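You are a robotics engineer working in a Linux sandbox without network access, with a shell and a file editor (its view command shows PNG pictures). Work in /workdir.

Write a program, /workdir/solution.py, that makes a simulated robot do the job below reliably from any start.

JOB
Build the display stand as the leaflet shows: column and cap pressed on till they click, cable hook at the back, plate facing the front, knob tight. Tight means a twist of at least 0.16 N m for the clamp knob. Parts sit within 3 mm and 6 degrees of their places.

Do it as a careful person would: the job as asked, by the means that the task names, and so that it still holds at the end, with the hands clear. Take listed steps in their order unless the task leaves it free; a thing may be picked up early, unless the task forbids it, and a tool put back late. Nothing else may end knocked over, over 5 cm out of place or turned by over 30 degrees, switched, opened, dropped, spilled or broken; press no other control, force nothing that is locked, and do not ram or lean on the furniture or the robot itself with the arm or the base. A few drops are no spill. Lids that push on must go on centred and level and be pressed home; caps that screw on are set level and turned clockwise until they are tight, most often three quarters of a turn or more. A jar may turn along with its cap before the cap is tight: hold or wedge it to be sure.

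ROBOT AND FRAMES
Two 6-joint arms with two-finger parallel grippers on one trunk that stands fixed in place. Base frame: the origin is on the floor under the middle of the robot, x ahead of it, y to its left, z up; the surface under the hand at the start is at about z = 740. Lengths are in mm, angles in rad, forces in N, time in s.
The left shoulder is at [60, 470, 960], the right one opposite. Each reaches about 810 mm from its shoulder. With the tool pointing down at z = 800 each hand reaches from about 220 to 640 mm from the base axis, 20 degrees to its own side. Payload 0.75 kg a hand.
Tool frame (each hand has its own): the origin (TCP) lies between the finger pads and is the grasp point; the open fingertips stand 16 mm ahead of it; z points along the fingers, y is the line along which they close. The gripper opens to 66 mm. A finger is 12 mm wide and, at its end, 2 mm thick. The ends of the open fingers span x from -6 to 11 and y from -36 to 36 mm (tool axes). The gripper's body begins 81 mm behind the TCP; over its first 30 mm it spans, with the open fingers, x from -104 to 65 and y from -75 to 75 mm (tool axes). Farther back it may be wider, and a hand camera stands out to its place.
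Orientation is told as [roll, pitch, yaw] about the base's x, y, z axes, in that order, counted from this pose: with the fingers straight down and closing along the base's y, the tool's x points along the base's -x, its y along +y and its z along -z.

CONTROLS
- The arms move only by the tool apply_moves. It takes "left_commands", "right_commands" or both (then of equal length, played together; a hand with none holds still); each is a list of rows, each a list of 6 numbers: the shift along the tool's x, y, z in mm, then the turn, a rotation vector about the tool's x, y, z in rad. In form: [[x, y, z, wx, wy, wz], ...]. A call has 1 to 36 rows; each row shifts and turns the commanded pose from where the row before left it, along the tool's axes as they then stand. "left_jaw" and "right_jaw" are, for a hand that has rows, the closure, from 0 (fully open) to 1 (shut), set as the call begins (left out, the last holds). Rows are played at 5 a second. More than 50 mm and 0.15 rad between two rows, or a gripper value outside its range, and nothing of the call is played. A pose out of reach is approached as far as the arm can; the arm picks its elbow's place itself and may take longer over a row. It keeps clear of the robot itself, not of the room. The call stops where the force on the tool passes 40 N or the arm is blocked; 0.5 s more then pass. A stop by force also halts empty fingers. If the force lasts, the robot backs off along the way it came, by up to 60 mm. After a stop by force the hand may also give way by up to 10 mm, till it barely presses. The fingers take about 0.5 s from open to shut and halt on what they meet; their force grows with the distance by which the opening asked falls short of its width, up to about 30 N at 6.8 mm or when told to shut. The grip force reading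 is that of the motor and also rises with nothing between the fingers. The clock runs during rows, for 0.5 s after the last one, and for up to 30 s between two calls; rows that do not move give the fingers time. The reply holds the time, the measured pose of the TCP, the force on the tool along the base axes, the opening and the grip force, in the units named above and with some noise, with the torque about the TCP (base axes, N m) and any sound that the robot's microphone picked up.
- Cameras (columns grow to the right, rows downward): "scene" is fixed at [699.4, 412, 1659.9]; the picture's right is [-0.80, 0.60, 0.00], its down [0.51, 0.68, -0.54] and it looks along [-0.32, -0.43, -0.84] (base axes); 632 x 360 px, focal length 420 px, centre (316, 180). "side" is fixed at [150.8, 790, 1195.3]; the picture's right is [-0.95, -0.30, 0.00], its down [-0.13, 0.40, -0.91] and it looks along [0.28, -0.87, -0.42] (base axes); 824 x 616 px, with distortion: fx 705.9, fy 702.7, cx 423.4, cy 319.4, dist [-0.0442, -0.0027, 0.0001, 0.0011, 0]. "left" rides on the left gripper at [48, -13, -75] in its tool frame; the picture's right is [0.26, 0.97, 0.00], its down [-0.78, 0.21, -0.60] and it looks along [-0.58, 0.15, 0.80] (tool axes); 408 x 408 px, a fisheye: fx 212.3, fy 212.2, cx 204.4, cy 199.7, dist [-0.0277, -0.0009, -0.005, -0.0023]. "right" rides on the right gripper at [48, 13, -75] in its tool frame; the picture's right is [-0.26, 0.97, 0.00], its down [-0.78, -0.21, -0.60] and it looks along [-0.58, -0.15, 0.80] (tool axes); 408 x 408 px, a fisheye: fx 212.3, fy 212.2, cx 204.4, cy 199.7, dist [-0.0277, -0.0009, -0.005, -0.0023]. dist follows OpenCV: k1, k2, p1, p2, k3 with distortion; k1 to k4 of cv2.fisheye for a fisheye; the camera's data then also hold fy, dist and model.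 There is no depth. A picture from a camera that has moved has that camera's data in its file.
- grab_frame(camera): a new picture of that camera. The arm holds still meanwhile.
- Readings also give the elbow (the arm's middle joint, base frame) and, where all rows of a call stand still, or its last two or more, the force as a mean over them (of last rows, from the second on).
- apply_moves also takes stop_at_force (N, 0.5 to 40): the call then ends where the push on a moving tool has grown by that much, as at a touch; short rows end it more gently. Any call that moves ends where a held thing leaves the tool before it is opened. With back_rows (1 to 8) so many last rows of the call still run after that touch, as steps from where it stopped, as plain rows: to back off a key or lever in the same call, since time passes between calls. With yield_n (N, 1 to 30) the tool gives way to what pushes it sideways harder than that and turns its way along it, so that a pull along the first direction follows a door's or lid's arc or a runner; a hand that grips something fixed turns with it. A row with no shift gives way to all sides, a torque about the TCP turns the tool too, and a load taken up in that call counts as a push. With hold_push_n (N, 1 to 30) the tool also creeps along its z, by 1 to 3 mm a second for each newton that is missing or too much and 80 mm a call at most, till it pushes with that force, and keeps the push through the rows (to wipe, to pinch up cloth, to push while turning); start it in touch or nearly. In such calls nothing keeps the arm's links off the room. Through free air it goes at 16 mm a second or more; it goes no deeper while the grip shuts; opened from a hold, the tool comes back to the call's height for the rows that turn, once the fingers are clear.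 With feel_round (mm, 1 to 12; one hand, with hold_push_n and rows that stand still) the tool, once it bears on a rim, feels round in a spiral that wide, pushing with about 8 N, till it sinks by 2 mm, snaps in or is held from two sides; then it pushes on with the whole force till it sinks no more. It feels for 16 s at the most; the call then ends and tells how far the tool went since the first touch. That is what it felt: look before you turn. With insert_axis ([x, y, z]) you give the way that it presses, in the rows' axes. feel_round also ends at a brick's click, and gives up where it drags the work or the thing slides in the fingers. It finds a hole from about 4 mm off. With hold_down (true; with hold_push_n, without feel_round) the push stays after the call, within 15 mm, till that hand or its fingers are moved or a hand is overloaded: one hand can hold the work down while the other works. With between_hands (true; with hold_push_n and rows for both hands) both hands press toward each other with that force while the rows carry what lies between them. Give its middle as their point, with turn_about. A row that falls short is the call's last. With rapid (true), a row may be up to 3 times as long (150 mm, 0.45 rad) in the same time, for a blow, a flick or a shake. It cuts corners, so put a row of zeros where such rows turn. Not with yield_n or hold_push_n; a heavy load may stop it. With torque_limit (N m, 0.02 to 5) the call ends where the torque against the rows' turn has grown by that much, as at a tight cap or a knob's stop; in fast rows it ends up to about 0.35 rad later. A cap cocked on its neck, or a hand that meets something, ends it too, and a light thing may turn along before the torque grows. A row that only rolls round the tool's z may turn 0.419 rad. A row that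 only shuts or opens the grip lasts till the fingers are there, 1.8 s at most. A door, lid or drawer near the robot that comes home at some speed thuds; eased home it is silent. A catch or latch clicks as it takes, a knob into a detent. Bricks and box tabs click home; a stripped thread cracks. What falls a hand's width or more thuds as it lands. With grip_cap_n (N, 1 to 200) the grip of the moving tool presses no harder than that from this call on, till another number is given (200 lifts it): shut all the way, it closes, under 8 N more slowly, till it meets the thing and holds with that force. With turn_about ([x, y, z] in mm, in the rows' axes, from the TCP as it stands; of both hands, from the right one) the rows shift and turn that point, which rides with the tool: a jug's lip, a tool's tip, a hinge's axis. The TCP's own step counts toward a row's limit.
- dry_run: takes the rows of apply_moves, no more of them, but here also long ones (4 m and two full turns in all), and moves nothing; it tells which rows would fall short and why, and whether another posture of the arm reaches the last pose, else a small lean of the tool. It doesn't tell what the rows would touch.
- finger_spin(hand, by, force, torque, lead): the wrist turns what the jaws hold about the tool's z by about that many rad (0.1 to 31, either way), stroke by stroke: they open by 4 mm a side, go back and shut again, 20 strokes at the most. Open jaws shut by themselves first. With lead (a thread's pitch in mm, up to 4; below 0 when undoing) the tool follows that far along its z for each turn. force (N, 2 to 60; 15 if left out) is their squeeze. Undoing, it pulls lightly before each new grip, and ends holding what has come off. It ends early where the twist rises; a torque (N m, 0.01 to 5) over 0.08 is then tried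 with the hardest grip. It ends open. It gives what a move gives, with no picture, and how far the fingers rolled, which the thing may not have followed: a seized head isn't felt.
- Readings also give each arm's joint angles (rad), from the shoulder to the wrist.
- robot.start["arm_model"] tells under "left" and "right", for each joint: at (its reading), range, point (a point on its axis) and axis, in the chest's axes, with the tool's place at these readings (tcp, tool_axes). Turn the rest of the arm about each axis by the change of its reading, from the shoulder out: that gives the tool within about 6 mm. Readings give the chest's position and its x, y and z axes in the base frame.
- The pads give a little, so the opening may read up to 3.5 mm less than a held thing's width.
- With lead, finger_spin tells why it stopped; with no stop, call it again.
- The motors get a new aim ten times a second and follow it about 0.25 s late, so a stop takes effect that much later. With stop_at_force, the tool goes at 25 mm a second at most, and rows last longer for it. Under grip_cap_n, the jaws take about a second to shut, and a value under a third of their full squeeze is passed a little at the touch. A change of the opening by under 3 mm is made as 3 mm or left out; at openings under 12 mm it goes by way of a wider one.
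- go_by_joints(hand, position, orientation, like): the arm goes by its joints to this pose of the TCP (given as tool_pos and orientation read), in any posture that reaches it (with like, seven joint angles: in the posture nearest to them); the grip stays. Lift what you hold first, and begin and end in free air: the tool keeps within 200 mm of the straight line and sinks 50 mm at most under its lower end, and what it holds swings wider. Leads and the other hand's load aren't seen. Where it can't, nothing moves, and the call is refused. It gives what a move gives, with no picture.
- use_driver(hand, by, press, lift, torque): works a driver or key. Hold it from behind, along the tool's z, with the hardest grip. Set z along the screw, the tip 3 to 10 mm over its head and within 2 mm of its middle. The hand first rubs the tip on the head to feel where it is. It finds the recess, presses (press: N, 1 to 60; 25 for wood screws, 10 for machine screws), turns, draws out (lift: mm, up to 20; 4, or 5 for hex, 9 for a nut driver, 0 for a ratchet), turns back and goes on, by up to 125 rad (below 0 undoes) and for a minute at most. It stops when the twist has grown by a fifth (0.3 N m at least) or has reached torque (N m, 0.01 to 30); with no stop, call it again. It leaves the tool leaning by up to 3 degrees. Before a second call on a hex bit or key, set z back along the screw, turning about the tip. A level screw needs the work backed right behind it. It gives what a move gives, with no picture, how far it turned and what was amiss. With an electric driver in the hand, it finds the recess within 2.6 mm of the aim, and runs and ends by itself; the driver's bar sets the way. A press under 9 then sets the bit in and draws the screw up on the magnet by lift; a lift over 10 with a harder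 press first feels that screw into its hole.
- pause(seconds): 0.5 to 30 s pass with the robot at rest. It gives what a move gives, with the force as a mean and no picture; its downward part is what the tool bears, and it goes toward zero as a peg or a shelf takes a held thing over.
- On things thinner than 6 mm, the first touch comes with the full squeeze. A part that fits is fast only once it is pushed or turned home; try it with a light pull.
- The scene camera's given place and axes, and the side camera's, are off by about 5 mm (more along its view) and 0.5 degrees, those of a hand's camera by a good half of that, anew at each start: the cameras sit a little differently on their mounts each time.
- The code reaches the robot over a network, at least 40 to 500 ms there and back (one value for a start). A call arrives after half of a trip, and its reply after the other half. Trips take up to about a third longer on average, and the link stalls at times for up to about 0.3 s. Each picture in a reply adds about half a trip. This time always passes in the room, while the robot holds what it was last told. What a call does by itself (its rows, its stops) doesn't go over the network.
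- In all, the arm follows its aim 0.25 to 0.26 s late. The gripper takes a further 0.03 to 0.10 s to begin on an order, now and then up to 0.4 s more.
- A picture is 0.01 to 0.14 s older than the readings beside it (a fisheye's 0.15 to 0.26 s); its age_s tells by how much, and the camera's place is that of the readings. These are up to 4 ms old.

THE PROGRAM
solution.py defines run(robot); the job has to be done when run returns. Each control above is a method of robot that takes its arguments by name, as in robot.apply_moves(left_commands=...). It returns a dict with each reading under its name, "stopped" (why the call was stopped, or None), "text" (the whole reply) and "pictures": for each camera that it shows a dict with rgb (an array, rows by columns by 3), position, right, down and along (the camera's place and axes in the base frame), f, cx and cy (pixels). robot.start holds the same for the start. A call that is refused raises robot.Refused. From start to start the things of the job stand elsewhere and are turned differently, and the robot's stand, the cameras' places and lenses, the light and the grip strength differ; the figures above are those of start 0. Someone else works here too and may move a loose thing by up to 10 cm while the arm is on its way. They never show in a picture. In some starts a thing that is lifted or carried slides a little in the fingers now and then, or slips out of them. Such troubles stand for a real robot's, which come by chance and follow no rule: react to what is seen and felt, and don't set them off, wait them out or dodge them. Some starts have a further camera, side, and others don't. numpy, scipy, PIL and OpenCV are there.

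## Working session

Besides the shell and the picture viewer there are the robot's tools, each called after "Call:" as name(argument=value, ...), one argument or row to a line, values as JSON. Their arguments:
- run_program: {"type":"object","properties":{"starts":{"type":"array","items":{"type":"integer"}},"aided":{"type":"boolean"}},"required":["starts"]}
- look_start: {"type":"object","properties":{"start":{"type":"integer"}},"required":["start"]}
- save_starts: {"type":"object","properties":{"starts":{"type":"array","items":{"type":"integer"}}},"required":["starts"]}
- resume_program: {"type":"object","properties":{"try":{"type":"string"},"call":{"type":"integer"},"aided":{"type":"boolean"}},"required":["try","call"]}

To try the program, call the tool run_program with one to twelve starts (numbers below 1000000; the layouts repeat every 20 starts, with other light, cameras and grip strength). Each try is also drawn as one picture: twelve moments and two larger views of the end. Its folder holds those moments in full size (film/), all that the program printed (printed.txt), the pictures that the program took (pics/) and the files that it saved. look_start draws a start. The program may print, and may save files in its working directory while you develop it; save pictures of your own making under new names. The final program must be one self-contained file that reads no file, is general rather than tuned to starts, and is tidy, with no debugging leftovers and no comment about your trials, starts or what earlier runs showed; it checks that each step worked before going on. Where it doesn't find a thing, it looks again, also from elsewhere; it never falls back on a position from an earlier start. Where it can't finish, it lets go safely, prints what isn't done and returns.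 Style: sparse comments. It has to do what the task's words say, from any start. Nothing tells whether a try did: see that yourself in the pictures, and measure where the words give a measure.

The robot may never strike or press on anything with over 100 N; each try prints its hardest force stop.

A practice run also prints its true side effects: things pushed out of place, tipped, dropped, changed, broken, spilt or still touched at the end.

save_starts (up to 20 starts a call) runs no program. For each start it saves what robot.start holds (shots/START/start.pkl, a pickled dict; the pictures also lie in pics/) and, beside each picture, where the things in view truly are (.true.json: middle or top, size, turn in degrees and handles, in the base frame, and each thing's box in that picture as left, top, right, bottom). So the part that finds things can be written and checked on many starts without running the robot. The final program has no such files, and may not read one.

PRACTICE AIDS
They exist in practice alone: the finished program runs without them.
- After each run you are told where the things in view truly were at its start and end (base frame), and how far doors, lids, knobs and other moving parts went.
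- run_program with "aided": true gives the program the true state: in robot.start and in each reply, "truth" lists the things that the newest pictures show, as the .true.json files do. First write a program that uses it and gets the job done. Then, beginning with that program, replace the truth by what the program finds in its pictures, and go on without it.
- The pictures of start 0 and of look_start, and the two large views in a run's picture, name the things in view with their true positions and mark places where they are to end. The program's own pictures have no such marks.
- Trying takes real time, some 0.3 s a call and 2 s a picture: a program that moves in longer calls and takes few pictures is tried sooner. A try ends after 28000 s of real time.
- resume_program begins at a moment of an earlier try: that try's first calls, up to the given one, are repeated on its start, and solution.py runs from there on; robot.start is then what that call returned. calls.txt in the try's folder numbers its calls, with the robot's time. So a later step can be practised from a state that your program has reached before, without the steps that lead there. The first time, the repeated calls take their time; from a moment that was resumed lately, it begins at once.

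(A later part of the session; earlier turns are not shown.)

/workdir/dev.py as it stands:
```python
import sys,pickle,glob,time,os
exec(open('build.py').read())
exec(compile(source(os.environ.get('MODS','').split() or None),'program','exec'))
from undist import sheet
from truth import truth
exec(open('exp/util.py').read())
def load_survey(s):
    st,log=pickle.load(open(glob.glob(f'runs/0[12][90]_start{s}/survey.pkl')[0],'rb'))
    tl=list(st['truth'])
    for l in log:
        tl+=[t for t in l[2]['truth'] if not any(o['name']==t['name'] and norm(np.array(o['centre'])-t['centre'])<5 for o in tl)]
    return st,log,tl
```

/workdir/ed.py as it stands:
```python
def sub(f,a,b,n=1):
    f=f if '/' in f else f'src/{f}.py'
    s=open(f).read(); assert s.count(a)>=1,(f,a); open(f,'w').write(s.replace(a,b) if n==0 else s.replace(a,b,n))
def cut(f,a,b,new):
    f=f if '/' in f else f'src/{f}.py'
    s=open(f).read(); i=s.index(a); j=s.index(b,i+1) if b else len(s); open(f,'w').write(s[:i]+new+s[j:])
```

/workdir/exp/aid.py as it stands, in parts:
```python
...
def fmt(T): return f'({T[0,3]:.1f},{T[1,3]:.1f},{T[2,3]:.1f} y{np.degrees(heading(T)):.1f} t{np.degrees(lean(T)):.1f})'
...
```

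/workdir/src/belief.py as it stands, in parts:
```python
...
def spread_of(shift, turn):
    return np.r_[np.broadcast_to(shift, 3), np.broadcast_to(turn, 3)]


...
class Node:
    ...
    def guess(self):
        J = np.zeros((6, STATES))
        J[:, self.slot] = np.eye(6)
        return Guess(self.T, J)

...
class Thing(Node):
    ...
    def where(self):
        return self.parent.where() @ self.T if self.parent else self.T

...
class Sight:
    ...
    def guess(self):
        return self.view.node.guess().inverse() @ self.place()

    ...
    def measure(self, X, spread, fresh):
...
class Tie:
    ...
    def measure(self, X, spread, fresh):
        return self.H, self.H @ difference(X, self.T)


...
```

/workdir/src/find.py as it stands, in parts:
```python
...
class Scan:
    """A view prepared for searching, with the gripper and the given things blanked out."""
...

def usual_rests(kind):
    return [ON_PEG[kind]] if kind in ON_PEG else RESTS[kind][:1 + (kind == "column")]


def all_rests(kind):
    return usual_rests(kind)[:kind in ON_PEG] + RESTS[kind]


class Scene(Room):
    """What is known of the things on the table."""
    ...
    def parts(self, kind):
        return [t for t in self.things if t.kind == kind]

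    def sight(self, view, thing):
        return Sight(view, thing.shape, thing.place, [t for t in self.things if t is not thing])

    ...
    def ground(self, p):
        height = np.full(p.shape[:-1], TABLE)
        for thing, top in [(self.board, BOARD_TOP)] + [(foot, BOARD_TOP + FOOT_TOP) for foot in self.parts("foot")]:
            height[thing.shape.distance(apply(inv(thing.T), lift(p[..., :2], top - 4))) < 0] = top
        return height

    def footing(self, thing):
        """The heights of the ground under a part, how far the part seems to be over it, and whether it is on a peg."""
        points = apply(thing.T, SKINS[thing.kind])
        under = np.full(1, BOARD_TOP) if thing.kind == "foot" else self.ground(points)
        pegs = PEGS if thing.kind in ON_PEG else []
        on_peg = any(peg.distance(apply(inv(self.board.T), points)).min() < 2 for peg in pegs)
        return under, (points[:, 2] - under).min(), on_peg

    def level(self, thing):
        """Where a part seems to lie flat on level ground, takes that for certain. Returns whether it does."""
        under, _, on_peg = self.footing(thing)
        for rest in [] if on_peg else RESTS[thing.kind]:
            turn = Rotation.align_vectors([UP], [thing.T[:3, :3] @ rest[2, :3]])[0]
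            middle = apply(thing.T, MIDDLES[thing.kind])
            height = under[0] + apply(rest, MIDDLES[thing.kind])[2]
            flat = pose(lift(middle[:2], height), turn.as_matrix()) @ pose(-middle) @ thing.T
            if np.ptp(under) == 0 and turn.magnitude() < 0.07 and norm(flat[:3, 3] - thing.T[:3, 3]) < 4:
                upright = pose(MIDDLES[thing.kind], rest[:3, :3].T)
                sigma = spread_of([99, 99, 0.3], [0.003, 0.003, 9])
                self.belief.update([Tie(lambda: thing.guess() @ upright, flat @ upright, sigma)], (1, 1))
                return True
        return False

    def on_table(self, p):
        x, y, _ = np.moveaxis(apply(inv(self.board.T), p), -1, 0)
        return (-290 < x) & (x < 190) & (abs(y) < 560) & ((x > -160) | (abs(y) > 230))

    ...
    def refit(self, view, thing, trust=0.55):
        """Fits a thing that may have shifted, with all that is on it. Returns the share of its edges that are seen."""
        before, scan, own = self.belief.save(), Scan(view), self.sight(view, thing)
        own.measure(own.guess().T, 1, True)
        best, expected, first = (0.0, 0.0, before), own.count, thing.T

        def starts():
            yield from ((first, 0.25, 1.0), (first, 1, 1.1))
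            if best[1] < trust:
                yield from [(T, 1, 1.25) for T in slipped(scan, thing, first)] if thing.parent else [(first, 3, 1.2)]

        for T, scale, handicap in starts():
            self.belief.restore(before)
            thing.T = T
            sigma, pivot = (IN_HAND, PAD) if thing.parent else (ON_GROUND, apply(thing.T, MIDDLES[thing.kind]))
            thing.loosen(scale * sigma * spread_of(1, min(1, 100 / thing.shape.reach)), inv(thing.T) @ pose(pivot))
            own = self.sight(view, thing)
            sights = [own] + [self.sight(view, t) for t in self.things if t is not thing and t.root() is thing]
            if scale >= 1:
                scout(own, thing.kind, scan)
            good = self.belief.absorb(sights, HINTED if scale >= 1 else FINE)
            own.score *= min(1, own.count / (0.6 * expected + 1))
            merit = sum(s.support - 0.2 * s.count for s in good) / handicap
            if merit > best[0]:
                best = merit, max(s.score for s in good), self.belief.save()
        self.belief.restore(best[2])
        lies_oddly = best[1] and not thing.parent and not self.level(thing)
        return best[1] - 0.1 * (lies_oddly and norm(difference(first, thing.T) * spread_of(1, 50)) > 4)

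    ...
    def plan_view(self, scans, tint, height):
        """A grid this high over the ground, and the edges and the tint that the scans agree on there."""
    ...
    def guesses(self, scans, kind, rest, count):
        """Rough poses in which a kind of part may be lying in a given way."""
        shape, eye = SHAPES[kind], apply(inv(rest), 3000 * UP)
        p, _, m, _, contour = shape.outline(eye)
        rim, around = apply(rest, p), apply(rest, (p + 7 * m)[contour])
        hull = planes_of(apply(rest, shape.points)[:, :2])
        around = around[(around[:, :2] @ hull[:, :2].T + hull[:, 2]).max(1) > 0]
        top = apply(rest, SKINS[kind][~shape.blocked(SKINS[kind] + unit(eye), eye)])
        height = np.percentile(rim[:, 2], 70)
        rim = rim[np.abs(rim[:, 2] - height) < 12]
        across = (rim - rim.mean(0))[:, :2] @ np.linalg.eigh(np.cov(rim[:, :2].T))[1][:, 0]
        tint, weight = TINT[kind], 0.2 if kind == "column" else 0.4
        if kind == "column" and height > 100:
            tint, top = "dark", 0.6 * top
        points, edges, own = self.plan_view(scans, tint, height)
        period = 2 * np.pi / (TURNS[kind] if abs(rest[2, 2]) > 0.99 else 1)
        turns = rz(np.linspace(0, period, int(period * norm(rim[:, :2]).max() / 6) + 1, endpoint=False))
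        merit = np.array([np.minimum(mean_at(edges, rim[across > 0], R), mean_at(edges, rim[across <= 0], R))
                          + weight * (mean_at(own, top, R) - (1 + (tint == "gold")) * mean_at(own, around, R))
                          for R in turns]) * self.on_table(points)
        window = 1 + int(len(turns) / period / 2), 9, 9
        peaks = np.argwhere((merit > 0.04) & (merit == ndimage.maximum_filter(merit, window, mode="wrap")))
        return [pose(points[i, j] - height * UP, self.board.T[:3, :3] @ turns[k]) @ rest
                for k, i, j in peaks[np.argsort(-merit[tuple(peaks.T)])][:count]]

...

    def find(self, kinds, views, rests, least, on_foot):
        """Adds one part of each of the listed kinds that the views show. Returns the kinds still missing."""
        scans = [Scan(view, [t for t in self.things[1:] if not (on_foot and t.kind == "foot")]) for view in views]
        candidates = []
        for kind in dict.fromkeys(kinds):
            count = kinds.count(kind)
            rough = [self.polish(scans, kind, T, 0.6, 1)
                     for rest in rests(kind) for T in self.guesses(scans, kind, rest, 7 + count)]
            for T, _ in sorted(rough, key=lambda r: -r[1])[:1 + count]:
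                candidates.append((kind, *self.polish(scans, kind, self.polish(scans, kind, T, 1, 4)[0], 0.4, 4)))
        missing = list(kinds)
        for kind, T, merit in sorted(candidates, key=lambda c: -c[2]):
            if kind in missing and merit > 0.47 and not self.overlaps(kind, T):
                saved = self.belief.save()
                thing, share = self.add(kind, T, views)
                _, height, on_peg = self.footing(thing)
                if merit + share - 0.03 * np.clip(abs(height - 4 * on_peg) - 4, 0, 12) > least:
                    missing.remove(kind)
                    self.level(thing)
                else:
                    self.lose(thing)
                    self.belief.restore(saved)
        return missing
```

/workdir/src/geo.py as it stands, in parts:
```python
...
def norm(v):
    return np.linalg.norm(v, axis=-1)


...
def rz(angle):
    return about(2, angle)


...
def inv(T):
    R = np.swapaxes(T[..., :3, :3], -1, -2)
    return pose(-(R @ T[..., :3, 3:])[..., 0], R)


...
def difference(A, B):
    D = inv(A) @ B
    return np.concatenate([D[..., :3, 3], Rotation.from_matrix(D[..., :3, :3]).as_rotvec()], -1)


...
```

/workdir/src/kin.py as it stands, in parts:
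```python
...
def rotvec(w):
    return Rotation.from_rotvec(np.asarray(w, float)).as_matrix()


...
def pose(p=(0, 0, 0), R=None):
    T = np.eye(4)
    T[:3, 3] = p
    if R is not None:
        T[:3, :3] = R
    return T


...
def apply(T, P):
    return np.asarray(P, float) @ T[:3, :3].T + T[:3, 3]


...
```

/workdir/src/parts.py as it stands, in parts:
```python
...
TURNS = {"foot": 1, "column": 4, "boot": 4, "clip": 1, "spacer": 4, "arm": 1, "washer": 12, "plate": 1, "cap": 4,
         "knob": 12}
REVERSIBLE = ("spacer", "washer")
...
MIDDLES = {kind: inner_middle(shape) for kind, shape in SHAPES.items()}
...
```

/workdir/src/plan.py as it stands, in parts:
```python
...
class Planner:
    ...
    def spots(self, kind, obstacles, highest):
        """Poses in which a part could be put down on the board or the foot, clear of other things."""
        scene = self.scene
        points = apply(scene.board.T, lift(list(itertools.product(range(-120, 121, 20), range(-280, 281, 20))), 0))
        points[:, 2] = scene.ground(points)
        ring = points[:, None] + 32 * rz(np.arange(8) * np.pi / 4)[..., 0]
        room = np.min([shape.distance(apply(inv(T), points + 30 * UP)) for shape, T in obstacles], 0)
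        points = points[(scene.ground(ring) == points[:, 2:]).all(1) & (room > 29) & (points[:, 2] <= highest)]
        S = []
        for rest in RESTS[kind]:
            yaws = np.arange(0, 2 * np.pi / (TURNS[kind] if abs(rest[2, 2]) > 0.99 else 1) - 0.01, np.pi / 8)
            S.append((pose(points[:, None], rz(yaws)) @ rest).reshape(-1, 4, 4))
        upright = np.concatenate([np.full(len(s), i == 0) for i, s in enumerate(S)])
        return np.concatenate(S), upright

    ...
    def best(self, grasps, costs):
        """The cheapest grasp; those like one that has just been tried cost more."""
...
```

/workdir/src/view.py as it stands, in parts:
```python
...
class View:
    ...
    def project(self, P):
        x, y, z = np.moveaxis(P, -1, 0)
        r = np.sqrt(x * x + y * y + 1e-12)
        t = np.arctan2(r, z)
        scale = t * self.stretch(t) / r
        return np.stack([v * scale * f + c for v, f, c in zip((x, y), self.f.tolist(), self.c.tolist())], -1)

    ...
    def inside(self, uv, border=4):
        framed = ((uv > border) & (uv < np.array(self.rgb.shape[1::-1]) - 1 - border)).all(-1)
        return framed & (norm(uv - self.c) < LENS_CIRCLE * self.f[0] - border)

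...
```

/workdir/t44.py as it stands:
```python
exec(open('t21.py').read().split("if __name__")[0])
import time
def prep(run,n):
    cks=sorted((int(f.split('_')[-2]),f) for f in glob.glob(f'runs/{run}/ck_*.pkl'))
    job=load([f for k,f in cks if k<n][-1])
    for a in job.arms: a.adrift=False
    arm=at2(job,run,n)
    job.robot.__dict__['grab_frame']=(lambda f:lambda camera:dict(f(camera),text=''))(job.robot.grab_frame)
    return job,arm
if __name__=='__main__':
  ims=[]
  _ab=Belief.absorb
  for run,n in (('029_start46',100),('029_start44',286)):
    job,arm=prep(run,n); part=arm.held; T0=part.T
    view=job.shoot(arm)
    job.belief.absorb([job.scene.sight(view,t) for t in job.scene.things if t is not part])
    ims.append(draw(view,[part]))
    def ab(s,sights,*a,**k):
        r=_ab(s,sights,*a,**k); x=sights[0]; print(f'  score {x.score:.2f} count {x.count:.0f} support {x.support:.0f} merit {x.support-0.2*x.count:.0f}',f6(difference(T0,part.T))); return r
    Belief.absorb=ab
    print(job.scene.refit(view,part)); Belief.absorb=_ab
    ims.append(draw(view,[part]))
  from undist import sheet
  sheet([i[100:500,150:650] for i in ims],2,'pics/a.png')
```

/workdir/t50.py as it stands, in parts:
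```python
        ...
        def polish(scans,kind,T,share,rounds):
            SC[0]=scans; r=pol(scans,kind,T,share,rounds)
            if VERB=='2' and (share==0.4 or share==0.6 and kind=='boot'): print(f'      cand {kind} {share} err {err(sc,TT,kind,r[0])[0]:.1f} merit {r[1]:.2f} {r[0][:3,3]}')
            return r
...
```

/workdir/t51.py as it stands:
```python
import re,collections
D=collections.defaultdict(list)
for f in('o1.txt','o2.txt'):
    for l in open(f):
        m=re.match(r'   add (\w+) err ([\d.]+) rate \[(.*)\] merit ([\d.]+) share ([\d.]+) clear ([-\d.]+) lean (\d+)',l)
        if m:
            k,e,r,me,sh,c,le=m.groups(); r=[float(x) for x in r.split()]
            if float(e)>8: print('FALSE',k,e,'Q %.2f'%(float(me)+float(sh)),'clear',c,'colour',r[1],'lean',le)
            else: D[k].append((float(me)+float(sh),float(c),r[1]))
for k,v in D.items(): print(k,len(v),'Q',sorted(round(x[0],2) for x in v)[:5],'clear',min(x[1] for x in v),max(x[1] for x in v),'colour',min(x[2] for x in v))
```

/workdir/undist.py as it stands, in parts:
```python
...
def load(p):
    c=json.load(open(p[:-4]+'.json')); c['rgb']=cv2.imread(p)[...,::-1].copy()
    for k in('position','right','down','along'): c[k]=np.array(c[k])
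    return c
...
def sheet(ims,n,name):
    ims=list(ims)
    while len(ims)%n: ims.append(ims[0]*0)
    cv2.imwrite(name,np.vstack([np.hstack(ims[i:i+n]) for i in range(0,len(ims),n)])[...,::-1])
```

View /workdir/pics/a.png

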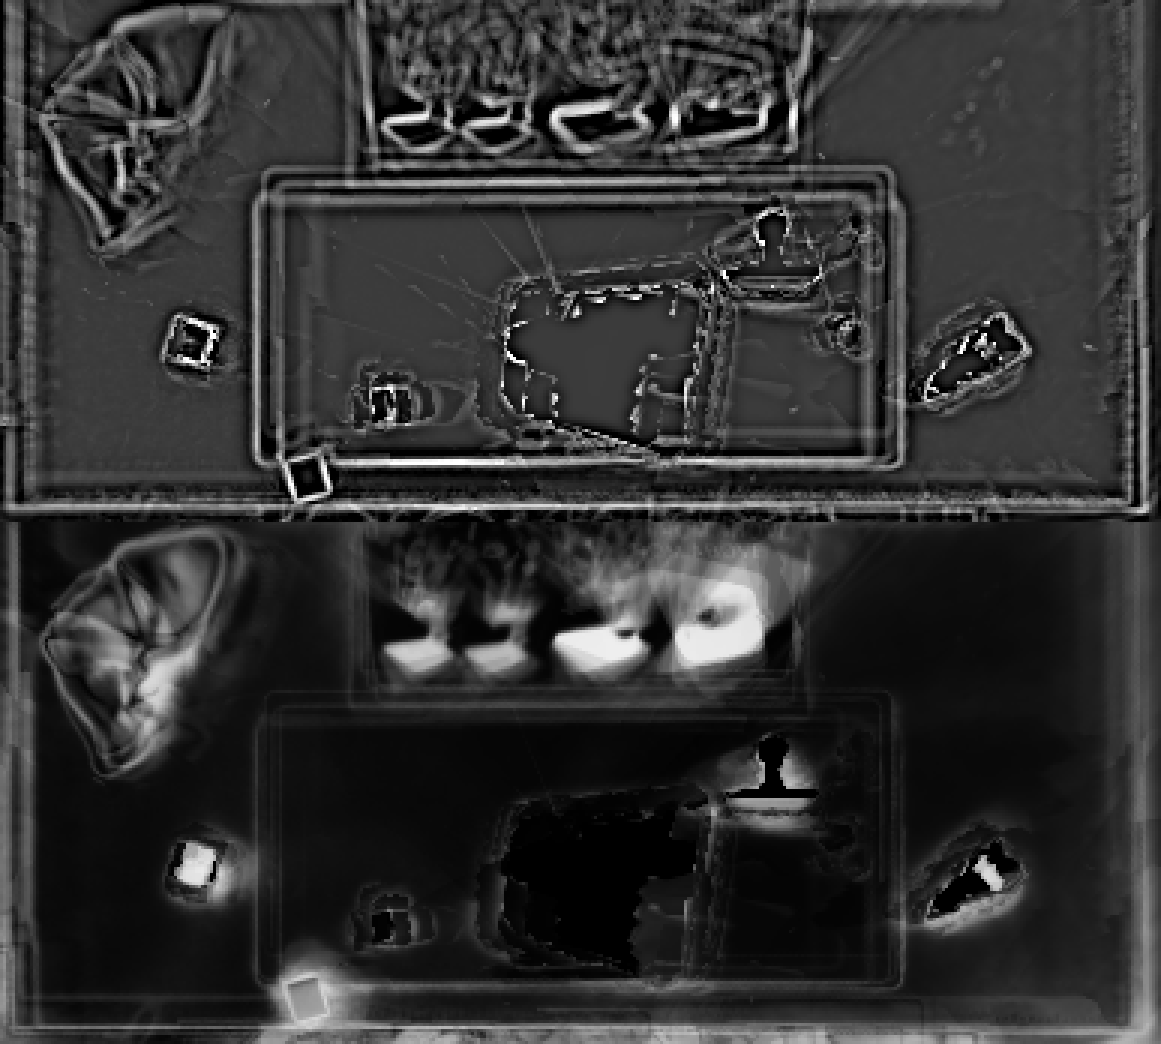

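```bash
cd /workdir; cp -r src old/src_0910; cat > e1.py <<'E'
from ed import *
sub('find','''        period = 2 * np.pi / (TURNS[kind] if abs(rest[2, 2]) > 0.99 else 1)
        turns = rz(np.linspace''','''        vacant = self.on_table(points)
        for thing in [t for t in self.things[1:] if t.kind != "foot"]:
            vacant &= norm((points - apply(thing.where(), MIDDLES[thing.kind]))[..., :2]) > 22
        period = period_of(kind, rest)
        turns = rz(np.linspace''')
sub('find','''                          for R in turns]) * self.on_table(points)''','''                          for R in turns]) * vacant''')
sub('find','''def usual_rests(kind):''','''def period_of(kind, rest):
    """The least turn on the ground after which a part that lies in this way looks the same."""
    return 2 * np.pi / (TURNS[kind] if abs(rest[2, 2]) > 0.99 else 1 + (kind in REVERSIBLE))


def usual_rests(kind):''')
sub('plan','''np.arange(0, 2 * np.pi / (TURNS[kind] if abs(rest[2, 2]) > 0.99 else 1) - 0.01, np.pi / 8)''','''np.arange(0, period_of(kind, rest) - 0.01, np.pi / 8)''')
sub('find','''self.guesses(scans, kind, rest, 7 + count)]''','''self.guesses(scans, kind, rest, 7 + count + 12 * thorough)]''')
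sub('find','''    def find(self, kinds, views, rests, least, on_foot):
        """Adds one part of each of the listed kinds that the views show. Returns the kinds still missing."""
        scans = [Scan(view, [t for t in self.things[1:] if not (on_foot and t.kind == "foot")]) for view in views]''','''    def find(self, kinds, views, rests, least, thorough):
        """Adds one part of each of the listed kinds that the views show. Returns the kinds still missing."""
        scans = [Scan(view, [t for t in self.things[1:] if not (thorough and t.kind == "foot")]) for view in views]''')
sub('find','''                _, height, on_peg = self.footing(thing)
                if merit + share - 0.03 * np.clip(abs(height - 4 * on_peg) - 4, 0, 12) > least:''','''                if merit + share - self.afloat(thing) > least:''')
sub('find','''    def level(self, thing):''','''    def afloat(self, thing):
        """How much it speaks against a fit that the part would hang in the air or be sunk in the ground."""
        _, height, on_peg = self.footing(thing)
        return 0.03 * np.clip(abs(height - 4 * on_peg) - 4, 0, 12)

    def level(self, thing):''')
sub('find','''        return best[1] - 0.1 * (lies_oddly and norm(difference(first, thing.T) * spread_of(1, 50)) > 4)''','''        if lies_oddly and norm(difference(first, thing.T) * spread_of(1, 50)) > 4:
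            return best[1] - 0.1 - self.afloat(thing)
        return best[1]''')
E
python3 e1.py; cat ed.py; cat > t53.py <<'E'
exec(open('t44.py').read().split("if __name__=='__main__':\n  ims")[0])
for run,ck,kind in (('100','0155','spacer'),('100','0205','spacer')):
  job=load(f'runs/032_start{run}/ck_{ck}_{kind}.pkl'); sc=job.scene; views=job.views
  for options in ((all_rests, 1.25, False), (all_rests, 1.0, False), (all_rests, 1.0, True)):
    t=time.time(); r=sc.find([kind],views,*options); print(r,time.time()-t)
    if not r: print(fmt(sc.things[-1].T)); break
E
python3 t53.py; ls runs/032_start116/*.pkl | tail -12; grep -v -E " learn |anchor" runs/032_start116/printed.txt | tail -60 | cut -c1-170
```

```text
def sub(f,a,b,n=1):
    f=f if '/' in f else f'src/{f}.py'
    s=open(f).read(); assert s.count(a)>=1,(f,a); open(f,'w').write(s.replace(a,b) if n==0 else s.replace(a,b,n))
def cut(f,a,b,new):
    f=f if '/' in f else f'src/{f}.py'
    s=open(f).read(); i=s.index(a); j=s.index(b,i+1) if b else len(s); open(f,'w').write(s[:i]+new+s[j:])
['spacer'] 2.4917564392089844
['spacer'] 2.616788148880005
['spacer'] 2.964728355407715
[] 2.2286312580108643
(287.8,214.7,769.6 y174.6 t94.1)
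runs/032_start116/ck_0282_plate.pkl
runs/032_start116/ck_0284_cap.pkl
runs/032_start116/ck_0289_cap.pkl
runs/032_start116/ck_0292_cap.pkl
runs/032_start116/ck_0301_cap.pkl
runs/032_start116/ck_0306_cap.pkl
runs/032_start116/ck_0310_cap.pkl
runs/032_start116/ck_0329_cap.pkl
runs/032_start116/ck_0352_cap.pkl
runs/032_start116/ck_0382_cap.pkl
runs/032_start116/ck_0389_cap.pkl
runs/032_start116/ck_0430_cap.pkl
[313]     refit cap 0.44 moved [0.4 5.6 -14.0 4.5 -0.3 -0.1]
[313]     refit foot 0.89 moved [0.0 0.1 -0.1 0.0 -0.0 -0.0]
[313]      on seat [3.2 1.8 8.9 3.9 -0.7 0.4]
[314]     settle 0.9 in 1 calls [-0.8 -0.4 0.8 0.1 0.1 0.2]
[316]     refit cap 0.42 moved [0.0 -0.3 -0.0 1.1 -0.1 -0.0]
[316]      on seat [0.0 -0.6 3.0 0.6 -0.3 -0.2]
[318]     exert 10 d [ 0.  -0.4  2.1] F [-0.3, 0.9, 11.8]
[319]     exert 15 d [-0.3 -0.2  1.8] F [1.0, -1.0, 21.2]
[320]     exert 19 d [-0.4 -0.3  1.7] F [-1.7, 3.0, 25.0]
[321]     exert 22 d [-0.4 -0.3  1.6] F [-0.8, 2.2, 29.1]
[322]     exert 25 d [-0.4 -0.6  1.5] F [-0.8, 3.5, 32.5]
[323]     exert 28 d [-0.5 -0.4  0.8] F [-3.3, 6.3, 34.5]
[324]     exert 31 d [-2.4 -0.1 -6.9] F [-7.0, 11.9, 35.7]
[326]     refit cap 0.60 moved [0.3 17.1 -8.4 10.4 -0.3 0.1]
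[326]      on seat [1.4 24.4 -40.0 13.0 -1.3 0.2]
Trouble: the cap did not go in straight.
[327]     withdraw left
[329]     refit cap 0.40 moved [0.8 -3.7 -2.8 25.1 -0.3 -1.4]
[329] == cap real 2463 sim 785
[329]   put (388.5,244.6,766.5 y-45.0 t90.0)
[331]    >> heard: pop, thud
[331]    >> stopped in row 23 (left hand): the held thing left the tool; the commanded pose is now the measured one
Trouble: the cap slipped out of the fingers.
[334]    >> heard: thud
[352]   find ['knob'] 9 views; missing []
[352] == cap real 2662 sim 843
[352]   seek cap
[352] == cap real 2662 sim 843
[354]     refit foot 0.00 moved [0.0 0.0 0.0 0.0 0.0 0.0]
Trouble: the foot is not where it was.
[354]   find_again foot
[357]     refit foot 0.00 moved [0.0 0.0 0.0 0.0 0.0 0.0]
[382]   find ['foot'] 12 views; missing []
[382] == cap real 2802 sim 917
[385]     refit foot 0.87 moved [0.4 -0.0 0.0 -0.0 0.1 0.0]
[385]     seen on post cap 0.00 (-0.1,-0.0,192.2 y-0.1 t0.2) true[558.0, 21.0, 763.0] y36 t44 mine[502.  39. 963.]
[387]     refit foot 0.87 moved [-0.1 -0.3 0.1 0.0 0.0 0.2]
[387]     seen on post cap 0.00 (-0.0,-0.1,192.4 y-0.1 t0.3) true[558.0, 21.0, 763.0] y36 t44 mine[503.  40. 964.]
[389]     refit foot 0.88 moved [-0.0 0.3 -0.1 -0.0 -0.0 -0.2]
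[389]     seen on post cap 0.00 (-0.1,-0.2,192.4 y-0.0 t0.2) true[558.0, 21.0, 763.0] y36 t44 mine[503.  40. 963.]
Trouble: the cap is not on its post.
[389] == cap real 2851 sim 940
[389]   seek cap
[410]   find ['cap'] 10 views; missing ['cap']
[410]   find ['cap'] 10 views; missing ['cap']
[410]   find ['cap'] 10 views; missing ['cap']
[430]   find ['cap'] 19 views; missing ['cap']
[430]   find ['cap'] 19 views; missing ['cap']
[430]   find ['cap'] 19 views; missing ['cap']
[430] == cap real 3041 sim 1038
[430]   seek cap
[430] == cap real 3041 sim 1038
[433]     refit foot 0.78 moved [0.4 -0.1 0.1 0.0 0.1 0.2]
[433]     seen on post cap 0.00 (0.0,0.0,192.2 y0.0 t0.0) true[558.0, 21.0, 763.0] y36 t44 mine[502.  40. 963.]
[435]     refit foot 0.85 moved [-0.1 0.2 0.0 -0.1 -0.0 -0.2]
[435]     seen on post cap 0.00 (-0.2,0.1,192.4 y-0.0 t0.3) true[558.0, 21.0, 763.0] y36 t44 mine[501.  39. 964.]
[437]     refit foot 0.82 moved [-0.1 -0.3 -0.0 0.1 0.0 0.2]
[437]     seen on post cap 0.00 (-0.2,0.1,192.4 y-0.0 t0.2) true[558.0, 21.0, 763.0] y36 t44 mine[502.  40. 964.]
Trouble: the cap is not on its post.
STOPPED: too many troubles
```

```bash
cd /workdir; cat > t53.py <<'E'
exec(open('t44.py').read().split("if __name__=='__main__':\n  ims")[0])
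job=load('runs/032_start100/ck_0155_spacer.pkl'); sc=job.scene; views=job.views
for thorough in (0,1):
  scans=[Scan(v,[t for t in sc.things[1:] if not (thorough and t.kind=='foot')]) for v in views]
  rest=all_rests('spacer')[1]
  print([tuple(apply(T,MIDDLES['spacer'])[:2].round().astype(int).tolist()) for T in sc.guesses(scans,'spacer',rest,30)])
pts,e,own=sc.plan_view(scans,'grey',45)
im=np.concatenate([np.clip(e*600+60,0,255),own*255],0).astype(np.uint8)
cv2.imwrite('pics/a.png',cv2.resize(im,None,fx=3,fy=3,interpolation=cv2.INTER_NEAREST))
for v in views:
    s=sc.sight(v,sc.board); s.measure(s.guess().T,1,True); print(f'{s.score:.2f}',end=' ')
E
python3 t53.py
```

```text
[(404, 330), (410, 324), (493, -256), (498, -268), (416, -459), (407, -462), (410, -447), (356, -432), (401, -456), (419, -459), (472, -244), (410, -447), (597, 379), (633, 424), (419, 306), (356, -435), (359, -411), (609, 373), (362, -432), (315, -8), (404, 306), (428, 327), (615, 382), (633, 427), (413, -441), (508, -205), (375, -372), (423, 372), (627, 409), (280, 232)]
[(446, -33), (450, 6), (404, 330), (410, 324), (353, -18), (443, -60), (493, -256), (498, -268), (416, -459), (407, -462), (356, -21), (438, 24), (410, -447), (363, 6), (368, -51), (356, -432), (453, 15), (401, -456), (419, -459), (472, -244), (392, -63), (453, 12), (410, -447), (451, -162), (597, 379), (633, 424), (419, 306), (443, -57), (305, -137), (356, -435)]
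0.91 0.87 0.91 0.84 0.86 0.80 0.92 0.94 0.94 0.95 0.94 0.91 0.90 0.83 0.80 0.92 0.93 0.95 0.93 0.92 
```

View /workdir/pics/a.png

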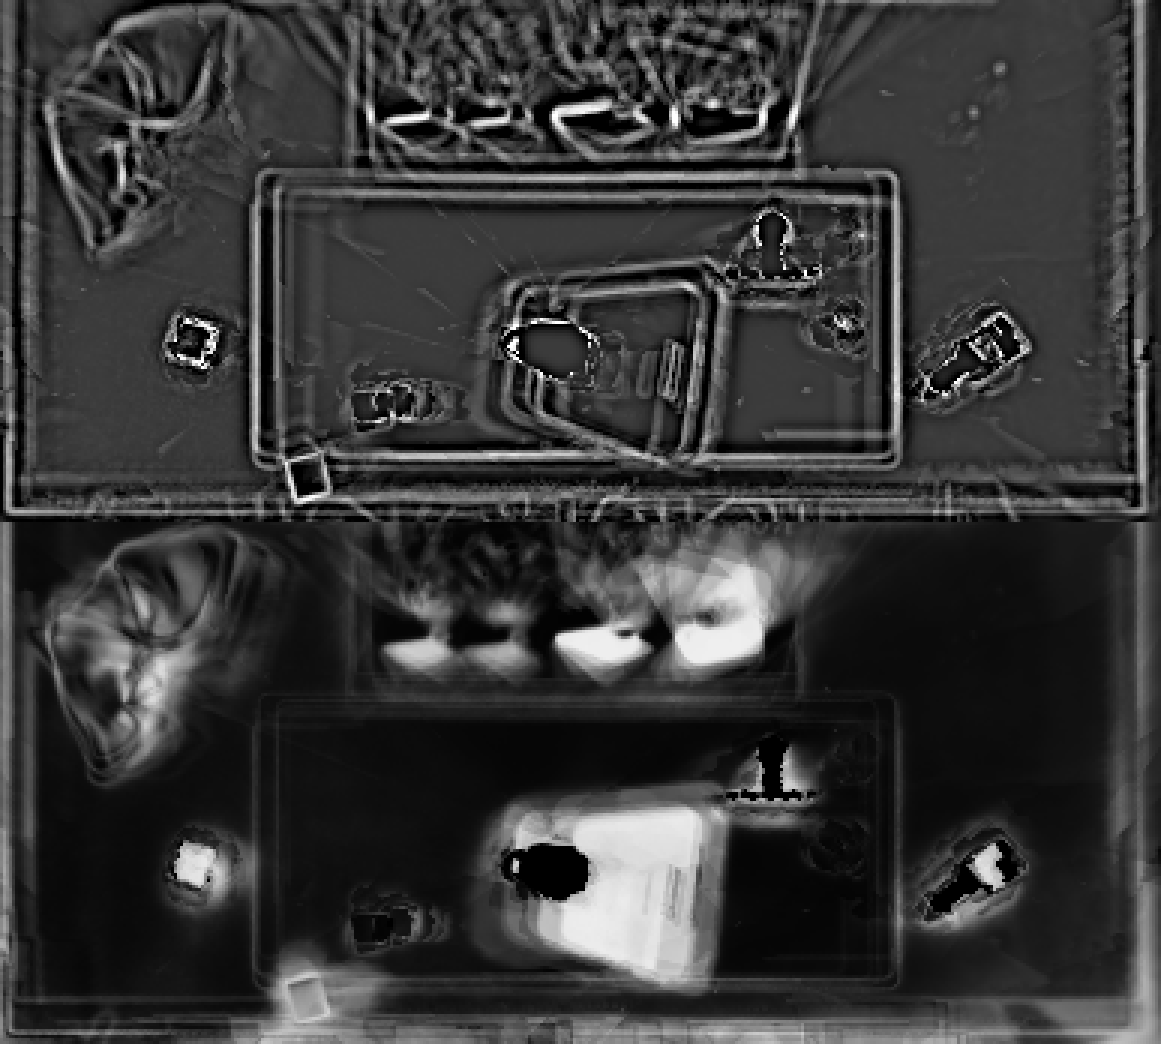

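```bash
cd /workdir; cat > e1.py <<'E'
from ed import *
sub('find','''7 + count + 12 * thorough)]''','''7 + count + 50 * thorough)]''')
E
python3 e1.py; cat > t53.py <<'E'
exec(open('t44.py').read().split("if __name__=='__main__':\n  ims")[0])
import sys
if len(sys.argv)>1:
  _i=Scan.__init__
  def init(s,view,known=()):
    _i(s,view,known)
    if known:
        s.clear=cv2.erode(s.clear,np.ones((3,3))); s.field=s.field*s.clear[...,None]
  Scan.__init__=init
for run,ck,kind in (('100','0155','spacer'),('100','0205','spacer'),('116','0430','cap')):
  job=load(f'runs/032_start{run}/ck_{ck}_{kind}.pkl'); sc=job.scene; views=job.views
  for options in ((all_rests, 1.25, False), (all_rests, 1.0, False), (all_rests, 1.0, True)):
    t=time.time(); r=sc.find([kind],views,*options); print(r,time.time()-t)
    if not r: print(fmt(sc.things[-1].T),apply(sc.things[-1].T,MIDDLES[kind])); break
E
python3 t53.py & python3 t53.py 1 > o2.txt; wait; cat o2.txt
```

```text
['spacer'] 3.2673375606536865
['spacer'] 3.0609850883483887
[] 5.085020065307617
(287.9,214.6,770.2 y173.9 t94.2) [283.58 231.4  769.19]
[] 2.7063188552856445
(287.7,214.7,769.4 y175.8 t93.9) [283.3  231.55 768.49]
['cap'] 3.500472068786621
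['cap'] 2.87373948097229
['cap'] 6.38353419303894
['spacer'] 3.3338708877563477
['spacer'] 3.1336264610290527
[] 4.878634691238403
(287.8,214.6,770.0 y173.9 t94.1) [283.54 231.41 769.06]
[] 3.1565616130828857
(287.7,214.7,769.4 y175.8 t93.9) [283.3  231.55 768.49]
['cap'] 3.537644147872925
['cap'] 2.678076982498169
['cap'] 5.13299036026001
```

```bash
cd /workdir; cat > t54.py <<'E'
exec(open('t44.py').read().split("if __name__=='__main__':\n  ims")[0])
from undist import sheet
job=load('runs/032_start116/ck_0430_cap.pkl'); sc=job.scene; views=job.views; kind='cap'
print(fmt(sc.parts('foot')[0].T))
for thorough in (0,1):
  scans=[Scan(v,[t for t in sc.things[1:] if not (thorough and t.kind=='foot')]) for v in views]
  rough=[sc.polish(scans,kind,T,0.6,1) for rest in all_rests(kind) for T in sc.guesses(scans,kind,rest,58)]
  rough.sort(key=lambda r:-r[1])
  print([(i,tuple(apply(T,MIDDLES[kind]).round().astype(int).tolist()),round(float(m),2)) for i,(T,m) in enumerate(rough) if i<6 or norm(apply(T,MIDDLES[kind])[:2]-[558,21])<20])
ims=[]
for v in views:
    P=apply(inv(v.node.T),[558,21,763]); uv=v.project(P)
    if v.inside(uv[None])[0]:
        u,w=uv.astype(int); im=np.pad(v.rgb,((60,60),(60,60),(0,0)))[w:w+120,u:u+120]; ims.append(cv2.resize(im,None,fx=2,fy=2,interpolation=cv2.INTER_CUBIC))
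sheet(ims,6,'pics/a.png')
E
python3 t54.py
```

```text
(502.4,38.4,748.1 y125.5 t0.1)
[(0, (552, 33, 776), 0.44), (1, (569, 418, 752), 0.43), (2, (309, 263, 754), 0.43), (3, (549, 37, 776), 0.43), (4, (553, 29, 773), 0.43), (5, (600, 410, 755), 0.42), (7, (553, 22, 761), 0.41), (9, (554, 20, 759), 0.4), (13, (552, 31, 773), 0.38), (18, (554, 16, 757), 0.38), (29, (556, 5, 757), 0.36), (45, (557, 18, 760), 0.33), (47, (557, 19, 761), 0.33), (63, (553, 36, 775), 0.32), (73, (552, 38, 773), 0.31), (164, (548, 35, 775), 0.26)]
[(0, (555, 27, 773), 0.47), (1, (551, 35, 774), 0.46), (2, (553, 23, 761), 0.44), (3, (555, 17, 759), 0.44), (4, (550, 37, 777), 0.43), (5, (310, 262, 757), 0.42), (11, (553, 38, 781), 0.4), (16, (553, 30, 773), 0.39), (23, (553, 22, 759), 0.38), (26, (556, 22, 762), 0.38), (48, (552, 33, 776), 0.36), (84, (551, 38, 775), 0.32), (89, (540, 26, 774), 0.32), (100, (551, 38, 774), 0.3)]
```

View /workdir/pics/a.png

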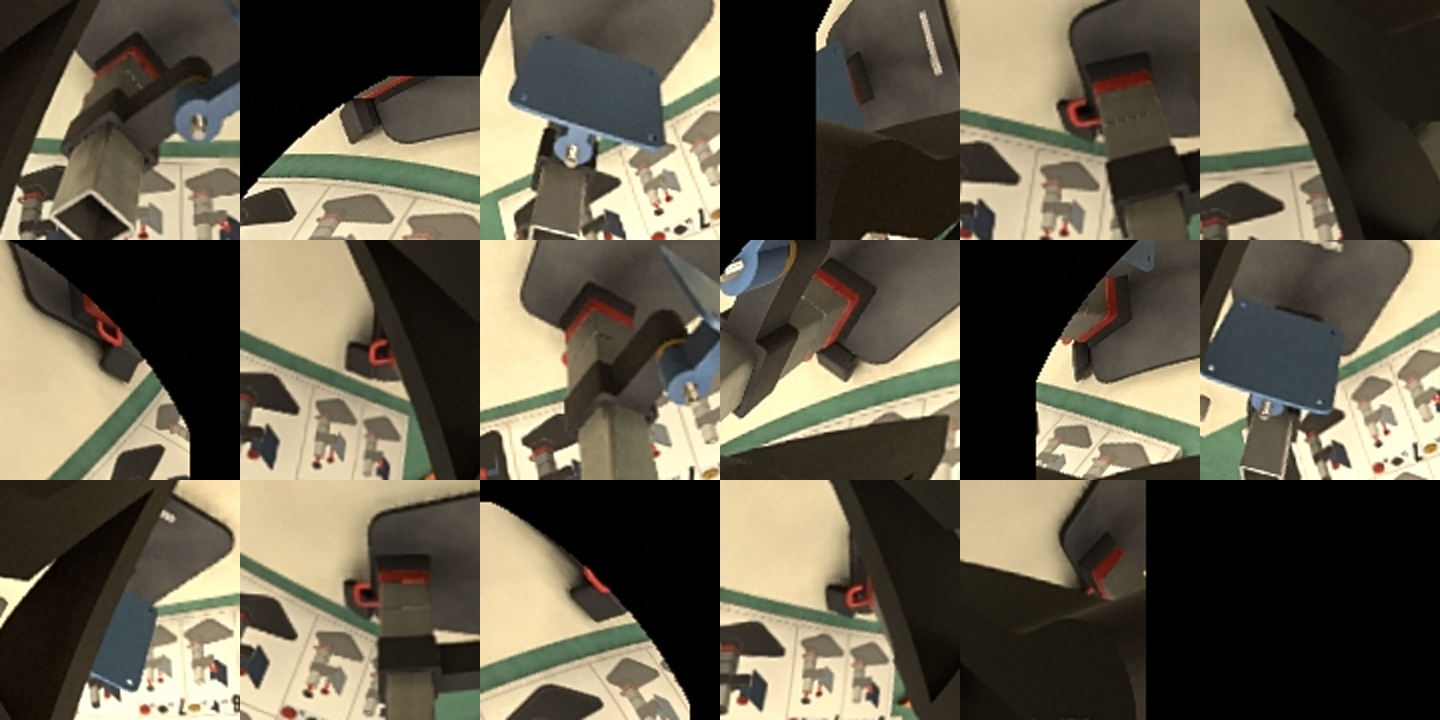

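```bash
cd /workdir; cat > e1.py <<'E'
from ed import *
cut('find','''    def find(self, kinds''','''        missing = list(kinds)''','''    def candidates(self, scans, kind, rests, count, thorough):
        """The likeliest poses of a kind of part, with their merits. Thorough, it also tries the part aslant."""
        def best(poses, most):
            return [T for T, _ in sorted((self.polish(scans, kind, T, 0.6, 1) for T in poses), key=lambda r: -r[1])][:most]

        poses = best([T for rest in rests for T in self.guesses(scans, kind, rest, 6 + count + 50 * thorough)], 6)
        if thorough:
            slants = pose(R=rotvec(np.vstack([angle * rz(np.arange(8) * np.pi / 4)[..., 0] for angle in (0.35, 0.7)])))
            middles = [pose(apply(T, MIDDLES[kind])) for T in poses]
            poses = best(poses + [M @ S @ inv(M) @ T for M, T in zip(middles, poses) for S in slants], count + 3)
        return [self.polish(scans, kind, self.polish(scans, kind, T, 1, 4)[0], 0.4, 4) for T in poses[:count + 3 * thorough]]

    def find(self, kinds, views, rests, least, thorough):
        """Adds one part of each of the listed kinds that the views show. Returns the kinds still missing."""
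        scans = [Scan(view, [t for t in self.things[1:] if not (thorough and t.kind == "foot")]) for view in views]
        candidates = [(kind, *found) for kind in dict.fromkeys(kinds)
                      for found in self.candidates(scans, kind, rests(kind), 1 + kinds.count(kind), thorough)]
''')
E
python3 e1.py; cat > t53.py <<'E'
exec(open('t44.py').read().split("if __name__=='__main__':\n  ims")[0])
_c=Scene.candidates
def c(s,scans,kind,*a):
    r=_c(s,scans,kind,*a)
    for T,m in r: print(f'     {m:.2f}',fmt(T),apply(T,MIDDLES[kind]).round())
    return r
Scene.candidates=c
_a=Scene.add
def a(s,kind,T,views):
    t,sh=_a(s,kind,T,views); print('   add',fmt(t.T),sh,s.afloat(t)); return t,sh
Scene.add=a
for run,ck,kind in (('116','0430','cap'),('100','0155','spacer')):
  job=load(f'runs/032_start{run}/ck_{ck}_{kind}.pkl'); sc=job.scene; views=job.views
  for options in ((all_rests, 1.0, False), (all_rests, 1.0, True)):
    t=time.time(); r=sc.find([kind],views,*options); print(r,time.time()-t)
    if not r: print(fmt(sc.things[-1].T),apply(sc.things[-1].T,MIDDLES[kind])); break
E
python3 t53.py
```

```text
     0.43 (569.3,419.0,742.8 y-131.1 t5.8) [569. 418. 753.]
     0.44 (681.7,414.4,760.6 y-151.3 t98.6) [686. 406. 759.]
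['cap'] 3.5690648555755615
     0.51 (551.0,16.5,762.6 y41.0 t153.3) [555.  18. 754.]
     0.52 (559.7,16.2,770.8 y30.8 t115.7) [555.  24. 767.]
     0.51 (558.0,10.4,764.5 y41.2 t142.2) [555.  16. 757.]
     0.52 (549.4,31.8,767.2 y-145.2 t71.5) [555.  24. 770.]
     0.51 (555.2,18.8,762.2 y37.9 t171.0) [556.  17. 753.]
   add (549.0,31.6,767.7 y-146.9 t71.4) 0.38249720859755315 0.0
   add (560.5,16.5,770.7 y30.8 t115.3) 0.35421695234392353 0.0
   add (557.5,10.4,765.4 y40.7 t142.5) 0.4664700373391698 0.13306778523580873
['cap'] 10.310002326965332
     0.38 (411.6,298.8,737.7 y177.5 t6.6) [412. 300. 755.]
     0.38 (428.8,326.1,763.5 y96.3 t94.2) [414. 336. 762.]
['spacer'] 2.854321241378784
     0.67 (287.2,214.5,770.4 y172.7 t95.0) [283. 231. 769.]
     0.66 (287.7,214.0,771.8 y165.1 t97.5) [283. 231. 770.]
     0.67 (287.4,214.4,770.1 y169.3 t95.3) [283. 231. 769.]
     0.58 (285.8,212.2,767.7 y-175.5 t98.7) [281. 229. 765.]
     0.67 (287.5,214.3,769.1 y173.2 t94.6) [283. 231. 768.]
   add (287.7,214.6,770.1 y174.8 t94.1) 0.6196335469507709 0.0
[] 5.40111517906189
(287.7,214.6,770.1 y174.8 t94.1) [283.5  231.44 769.16]
```

```bash
cd /workdir; cat > e1.py <<'E'
from ed import *
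cut('find','''    def candidates(self''','''        missing = list(kinds)''','''    def find(self, kinds, views, rests, least, thorough):
        """Adds one part of each of the listed kinds that the views show. Returns the kinds still missing."""
        scans = [Scan(view, [t for t in self.things[1:] if not (thorough and t.kind == "foot")]) for view in views]
        candidates = []
        for kind in dict.fromkeys(kinds):
            count = kinds.count(kind)
            guesses = [T for rest in rests(kind) for T in self.guesses(scans, kind, rest, 7 + count + 50 * thorough)]
            rough = sorted((self.polish(scans, kind, T, 0.6, 1) for T in guesses), key=lambda r: -r[1])
            for T, _ in rough[:1 + count + 2 * thorough]:
                candidates.append((kind, *self.polish(scans, kind, self.polish(scans, kind, T, 1, 4)[0], 0.4, 4)))
''')
E
python3 e1.py; cat t50.py | head -50; (V=1 python3 t50.py 79 99 20 21 22 23 24 25 26 27 28 29 30 31 32 33 > o1.txt 2>&1 &  V=1 python3 t50.py 34 35 36 37 38 39 80 81 82 83 85 87 88 90 93 94 > o2.txt 2>&1; wait); python3 t51.py | tail -40
```

```text
import os; os.environ['OPENBLAS_NUM_THREADS']='1'
exec(open('dev.py').read()); cv2.setNumThreads(1)
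def survey(s):
    f=glob.glob(f'runs/*_start{s}/survey2.pkl')
    if f:
        st,log=pickle.load(open(f[0],'rb')); tl=list(st['truth']); order=range(len(log))
        for l in log: tl+=[t for t in l[2]['truth'] if not any(o['name']==t['name'] and norm(np.array(o['centre'])-t['centre'])<5 for o in tl)]
    else: st,log,tl=load_survey(s); order=(3,2,4,5,6,0,8,7,9,10,11,1)
    class Rb: start=st; Refused=KeyError
    job=Job(Rb); A={a.name:a for a in job.arms}; V=[]
    for i in order:
        h,m,g=log[i]
        for a in A.values(): a.note(m)
        Rb.grab_frame=lambda camera:dict(g,text='')
        if job.scene.anchor(job.shoot(A[h],bool(V))): V.append(job.views[-1])
    return job,V,true_things(tl)
def err(sc,TT,kind,T):
    B=[U for n,U,t in TT if n=='board'][0]; T=B@inv(sc.board.T)@T; c=SHAPES[kind].centre
    return min((norm(apply(T,c)-apply(U,c)),tl) for n,U,tl in TT+[(kind,pose(),0)] if n==kind)
def clearance(sc,t):
    p=apply(t.T,SKINS[t.kind]); others=[x for x in sc.things if x is not t]; keep=sc.things; sc.things=others
    c=(p[:,2]-sc.ground(p)).min(); sc.things=keep; return c
if __name__=='__main__':
  VERB=os.environ.get('V')
  for s in map(int,sys.argv[1:]):
    t0=time.time(); job,V,TT=survey(s); sc=job.scene
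    if VERB:
        add0=sc.add
        def add(kind,T,views):
            t,share=add0(kind,T,views); m=Pattern(SC[0],kind,T).rate(T[None])[0]
            print(f'   add {kind} err {err(sc,TT,kind,t.T)[0]:.1f} rate {m} merit {m@MERIT:.2f} share {share:.2f} clear {clearance(sc,t):.1f} lean {np.degrees(lean(t.T)):.0f}'); return t,share
        sc.add=add; pol=sc.polish; SC=[None]
        def polish(scans,kind,T,share,rounds):
            SC[0]=scans; r=pol(scans,kind,T,share,rounds)
            if VERB=='2' and (share==0.4 or share==0.6 and kind=='boot'): print(f'      cand {kind} {share} err {err(sc,TT,kind,r[0])[0]:.1f} merit {r[1]:.2f} {r[0][:3,3]}')
            return r
        sc.polish=polish
    groups=[list(g)+['spacer']*('spacer' in g) for g in SEARCH_ORDER]; m=[]; out=[]
    for options in ((usual_rests,1.25,False),(usual_rests,1.0,False),(all_rests,1.0,True)):
        groups=[sc.find(g,V,*options) for g in groups if g]; m.append(sum(groups,[]))
        if not any(groups): break
    for t in sc.things[1:]:
        e=err(sc,TT,t.kind,t.T)
        if e[0]>3: out.append(f'{t.kind}:{e[0]:.1f}/t{e[1]}')
    print(s,len(V),m,' '.join(out),f'{time.time()-t0:.0f}s',flush=True)
FALSE washer 779.2 Q 0.75 clear 10.7 colour 0.74 lean 6
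FALSE boot 255.9 Q 1.11 clear 5.1 colour 0.26 lean 10
FALSE arm 693.6 Q 0.86 clear -3.3 colour 0.15 lean 5
FALSE column 11.5 Q 1.01 clear -3.7 colour 0.86 lean 89
FALSE column 11.5 Q 1.02 clear -3.3 colour 0.86 lean 89
FALSE column 13.2 Q 0.93 clear -3.4 colour 0.84 lean 90
FALSE column 273.5 Q 0.88 clear -15.9 colour 0.93 lean 91
FALSE spacer 165.0 Q 1.06 clear -11.6 colour 0.93 lean 10
FALSE clip 27.3 Q 1.02 clear -0.7 colour 0.41 lean 1
FALSE boot 256.8 Q 1.07 clear 6.6 colour 0.32 lean 9
FALSE clip 18.6 Q 0.95 clear -1.3 colour 0.37 lean 1
FALSE spacer 91.6 Q 0.87 clear -18.0 colour 0.28 lean 18
foot 32 Q [1.52, 1.52, 1.53, 1.53, 1.54] clear -2.3 -0.2 colour 0.67
cap 32 Q [1.43, 1.45, 1.46, 1.48, 1.49] clear -2.3 -0.3 colour 0.72
knob 32 Q [1.44, 1.44, 1.46, 1.46, 1.46] clear -2.4 -0.3 colour 0.61
boot 35 Q [1.09, 1.14, 1.16, 1.17, 1.23] clear -2.9 -0.6 colour 0.63
clip 36 Q [1.12, 1.12, 1.16, 1.16, 1.22] clear -3.2 -0.1 colour 0.44
arm 33 Q [1.18, 1.18, 1.27, 1.31, 1.32] clear -1.2 -0.0 colour 0.64
plate 33 Q [1.22, 1.22, 1.26, 1.26, 1.27] clear -0.1 3.1 colour 0.32
spacer 74 Q [0.95, 1.05, 1.07, 1.1, 1.12] clear -11.9 0.5 colour 0.75
column 51 Q [0.97, 1.02, 1.03, 1.05, 1.06] clear -10.5 1.7 colour 0.65
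washer 53 Q [1.02, 1.03, 1.04, 1.07, 1.07] clear 2.0 7.0 colour 0.49
```

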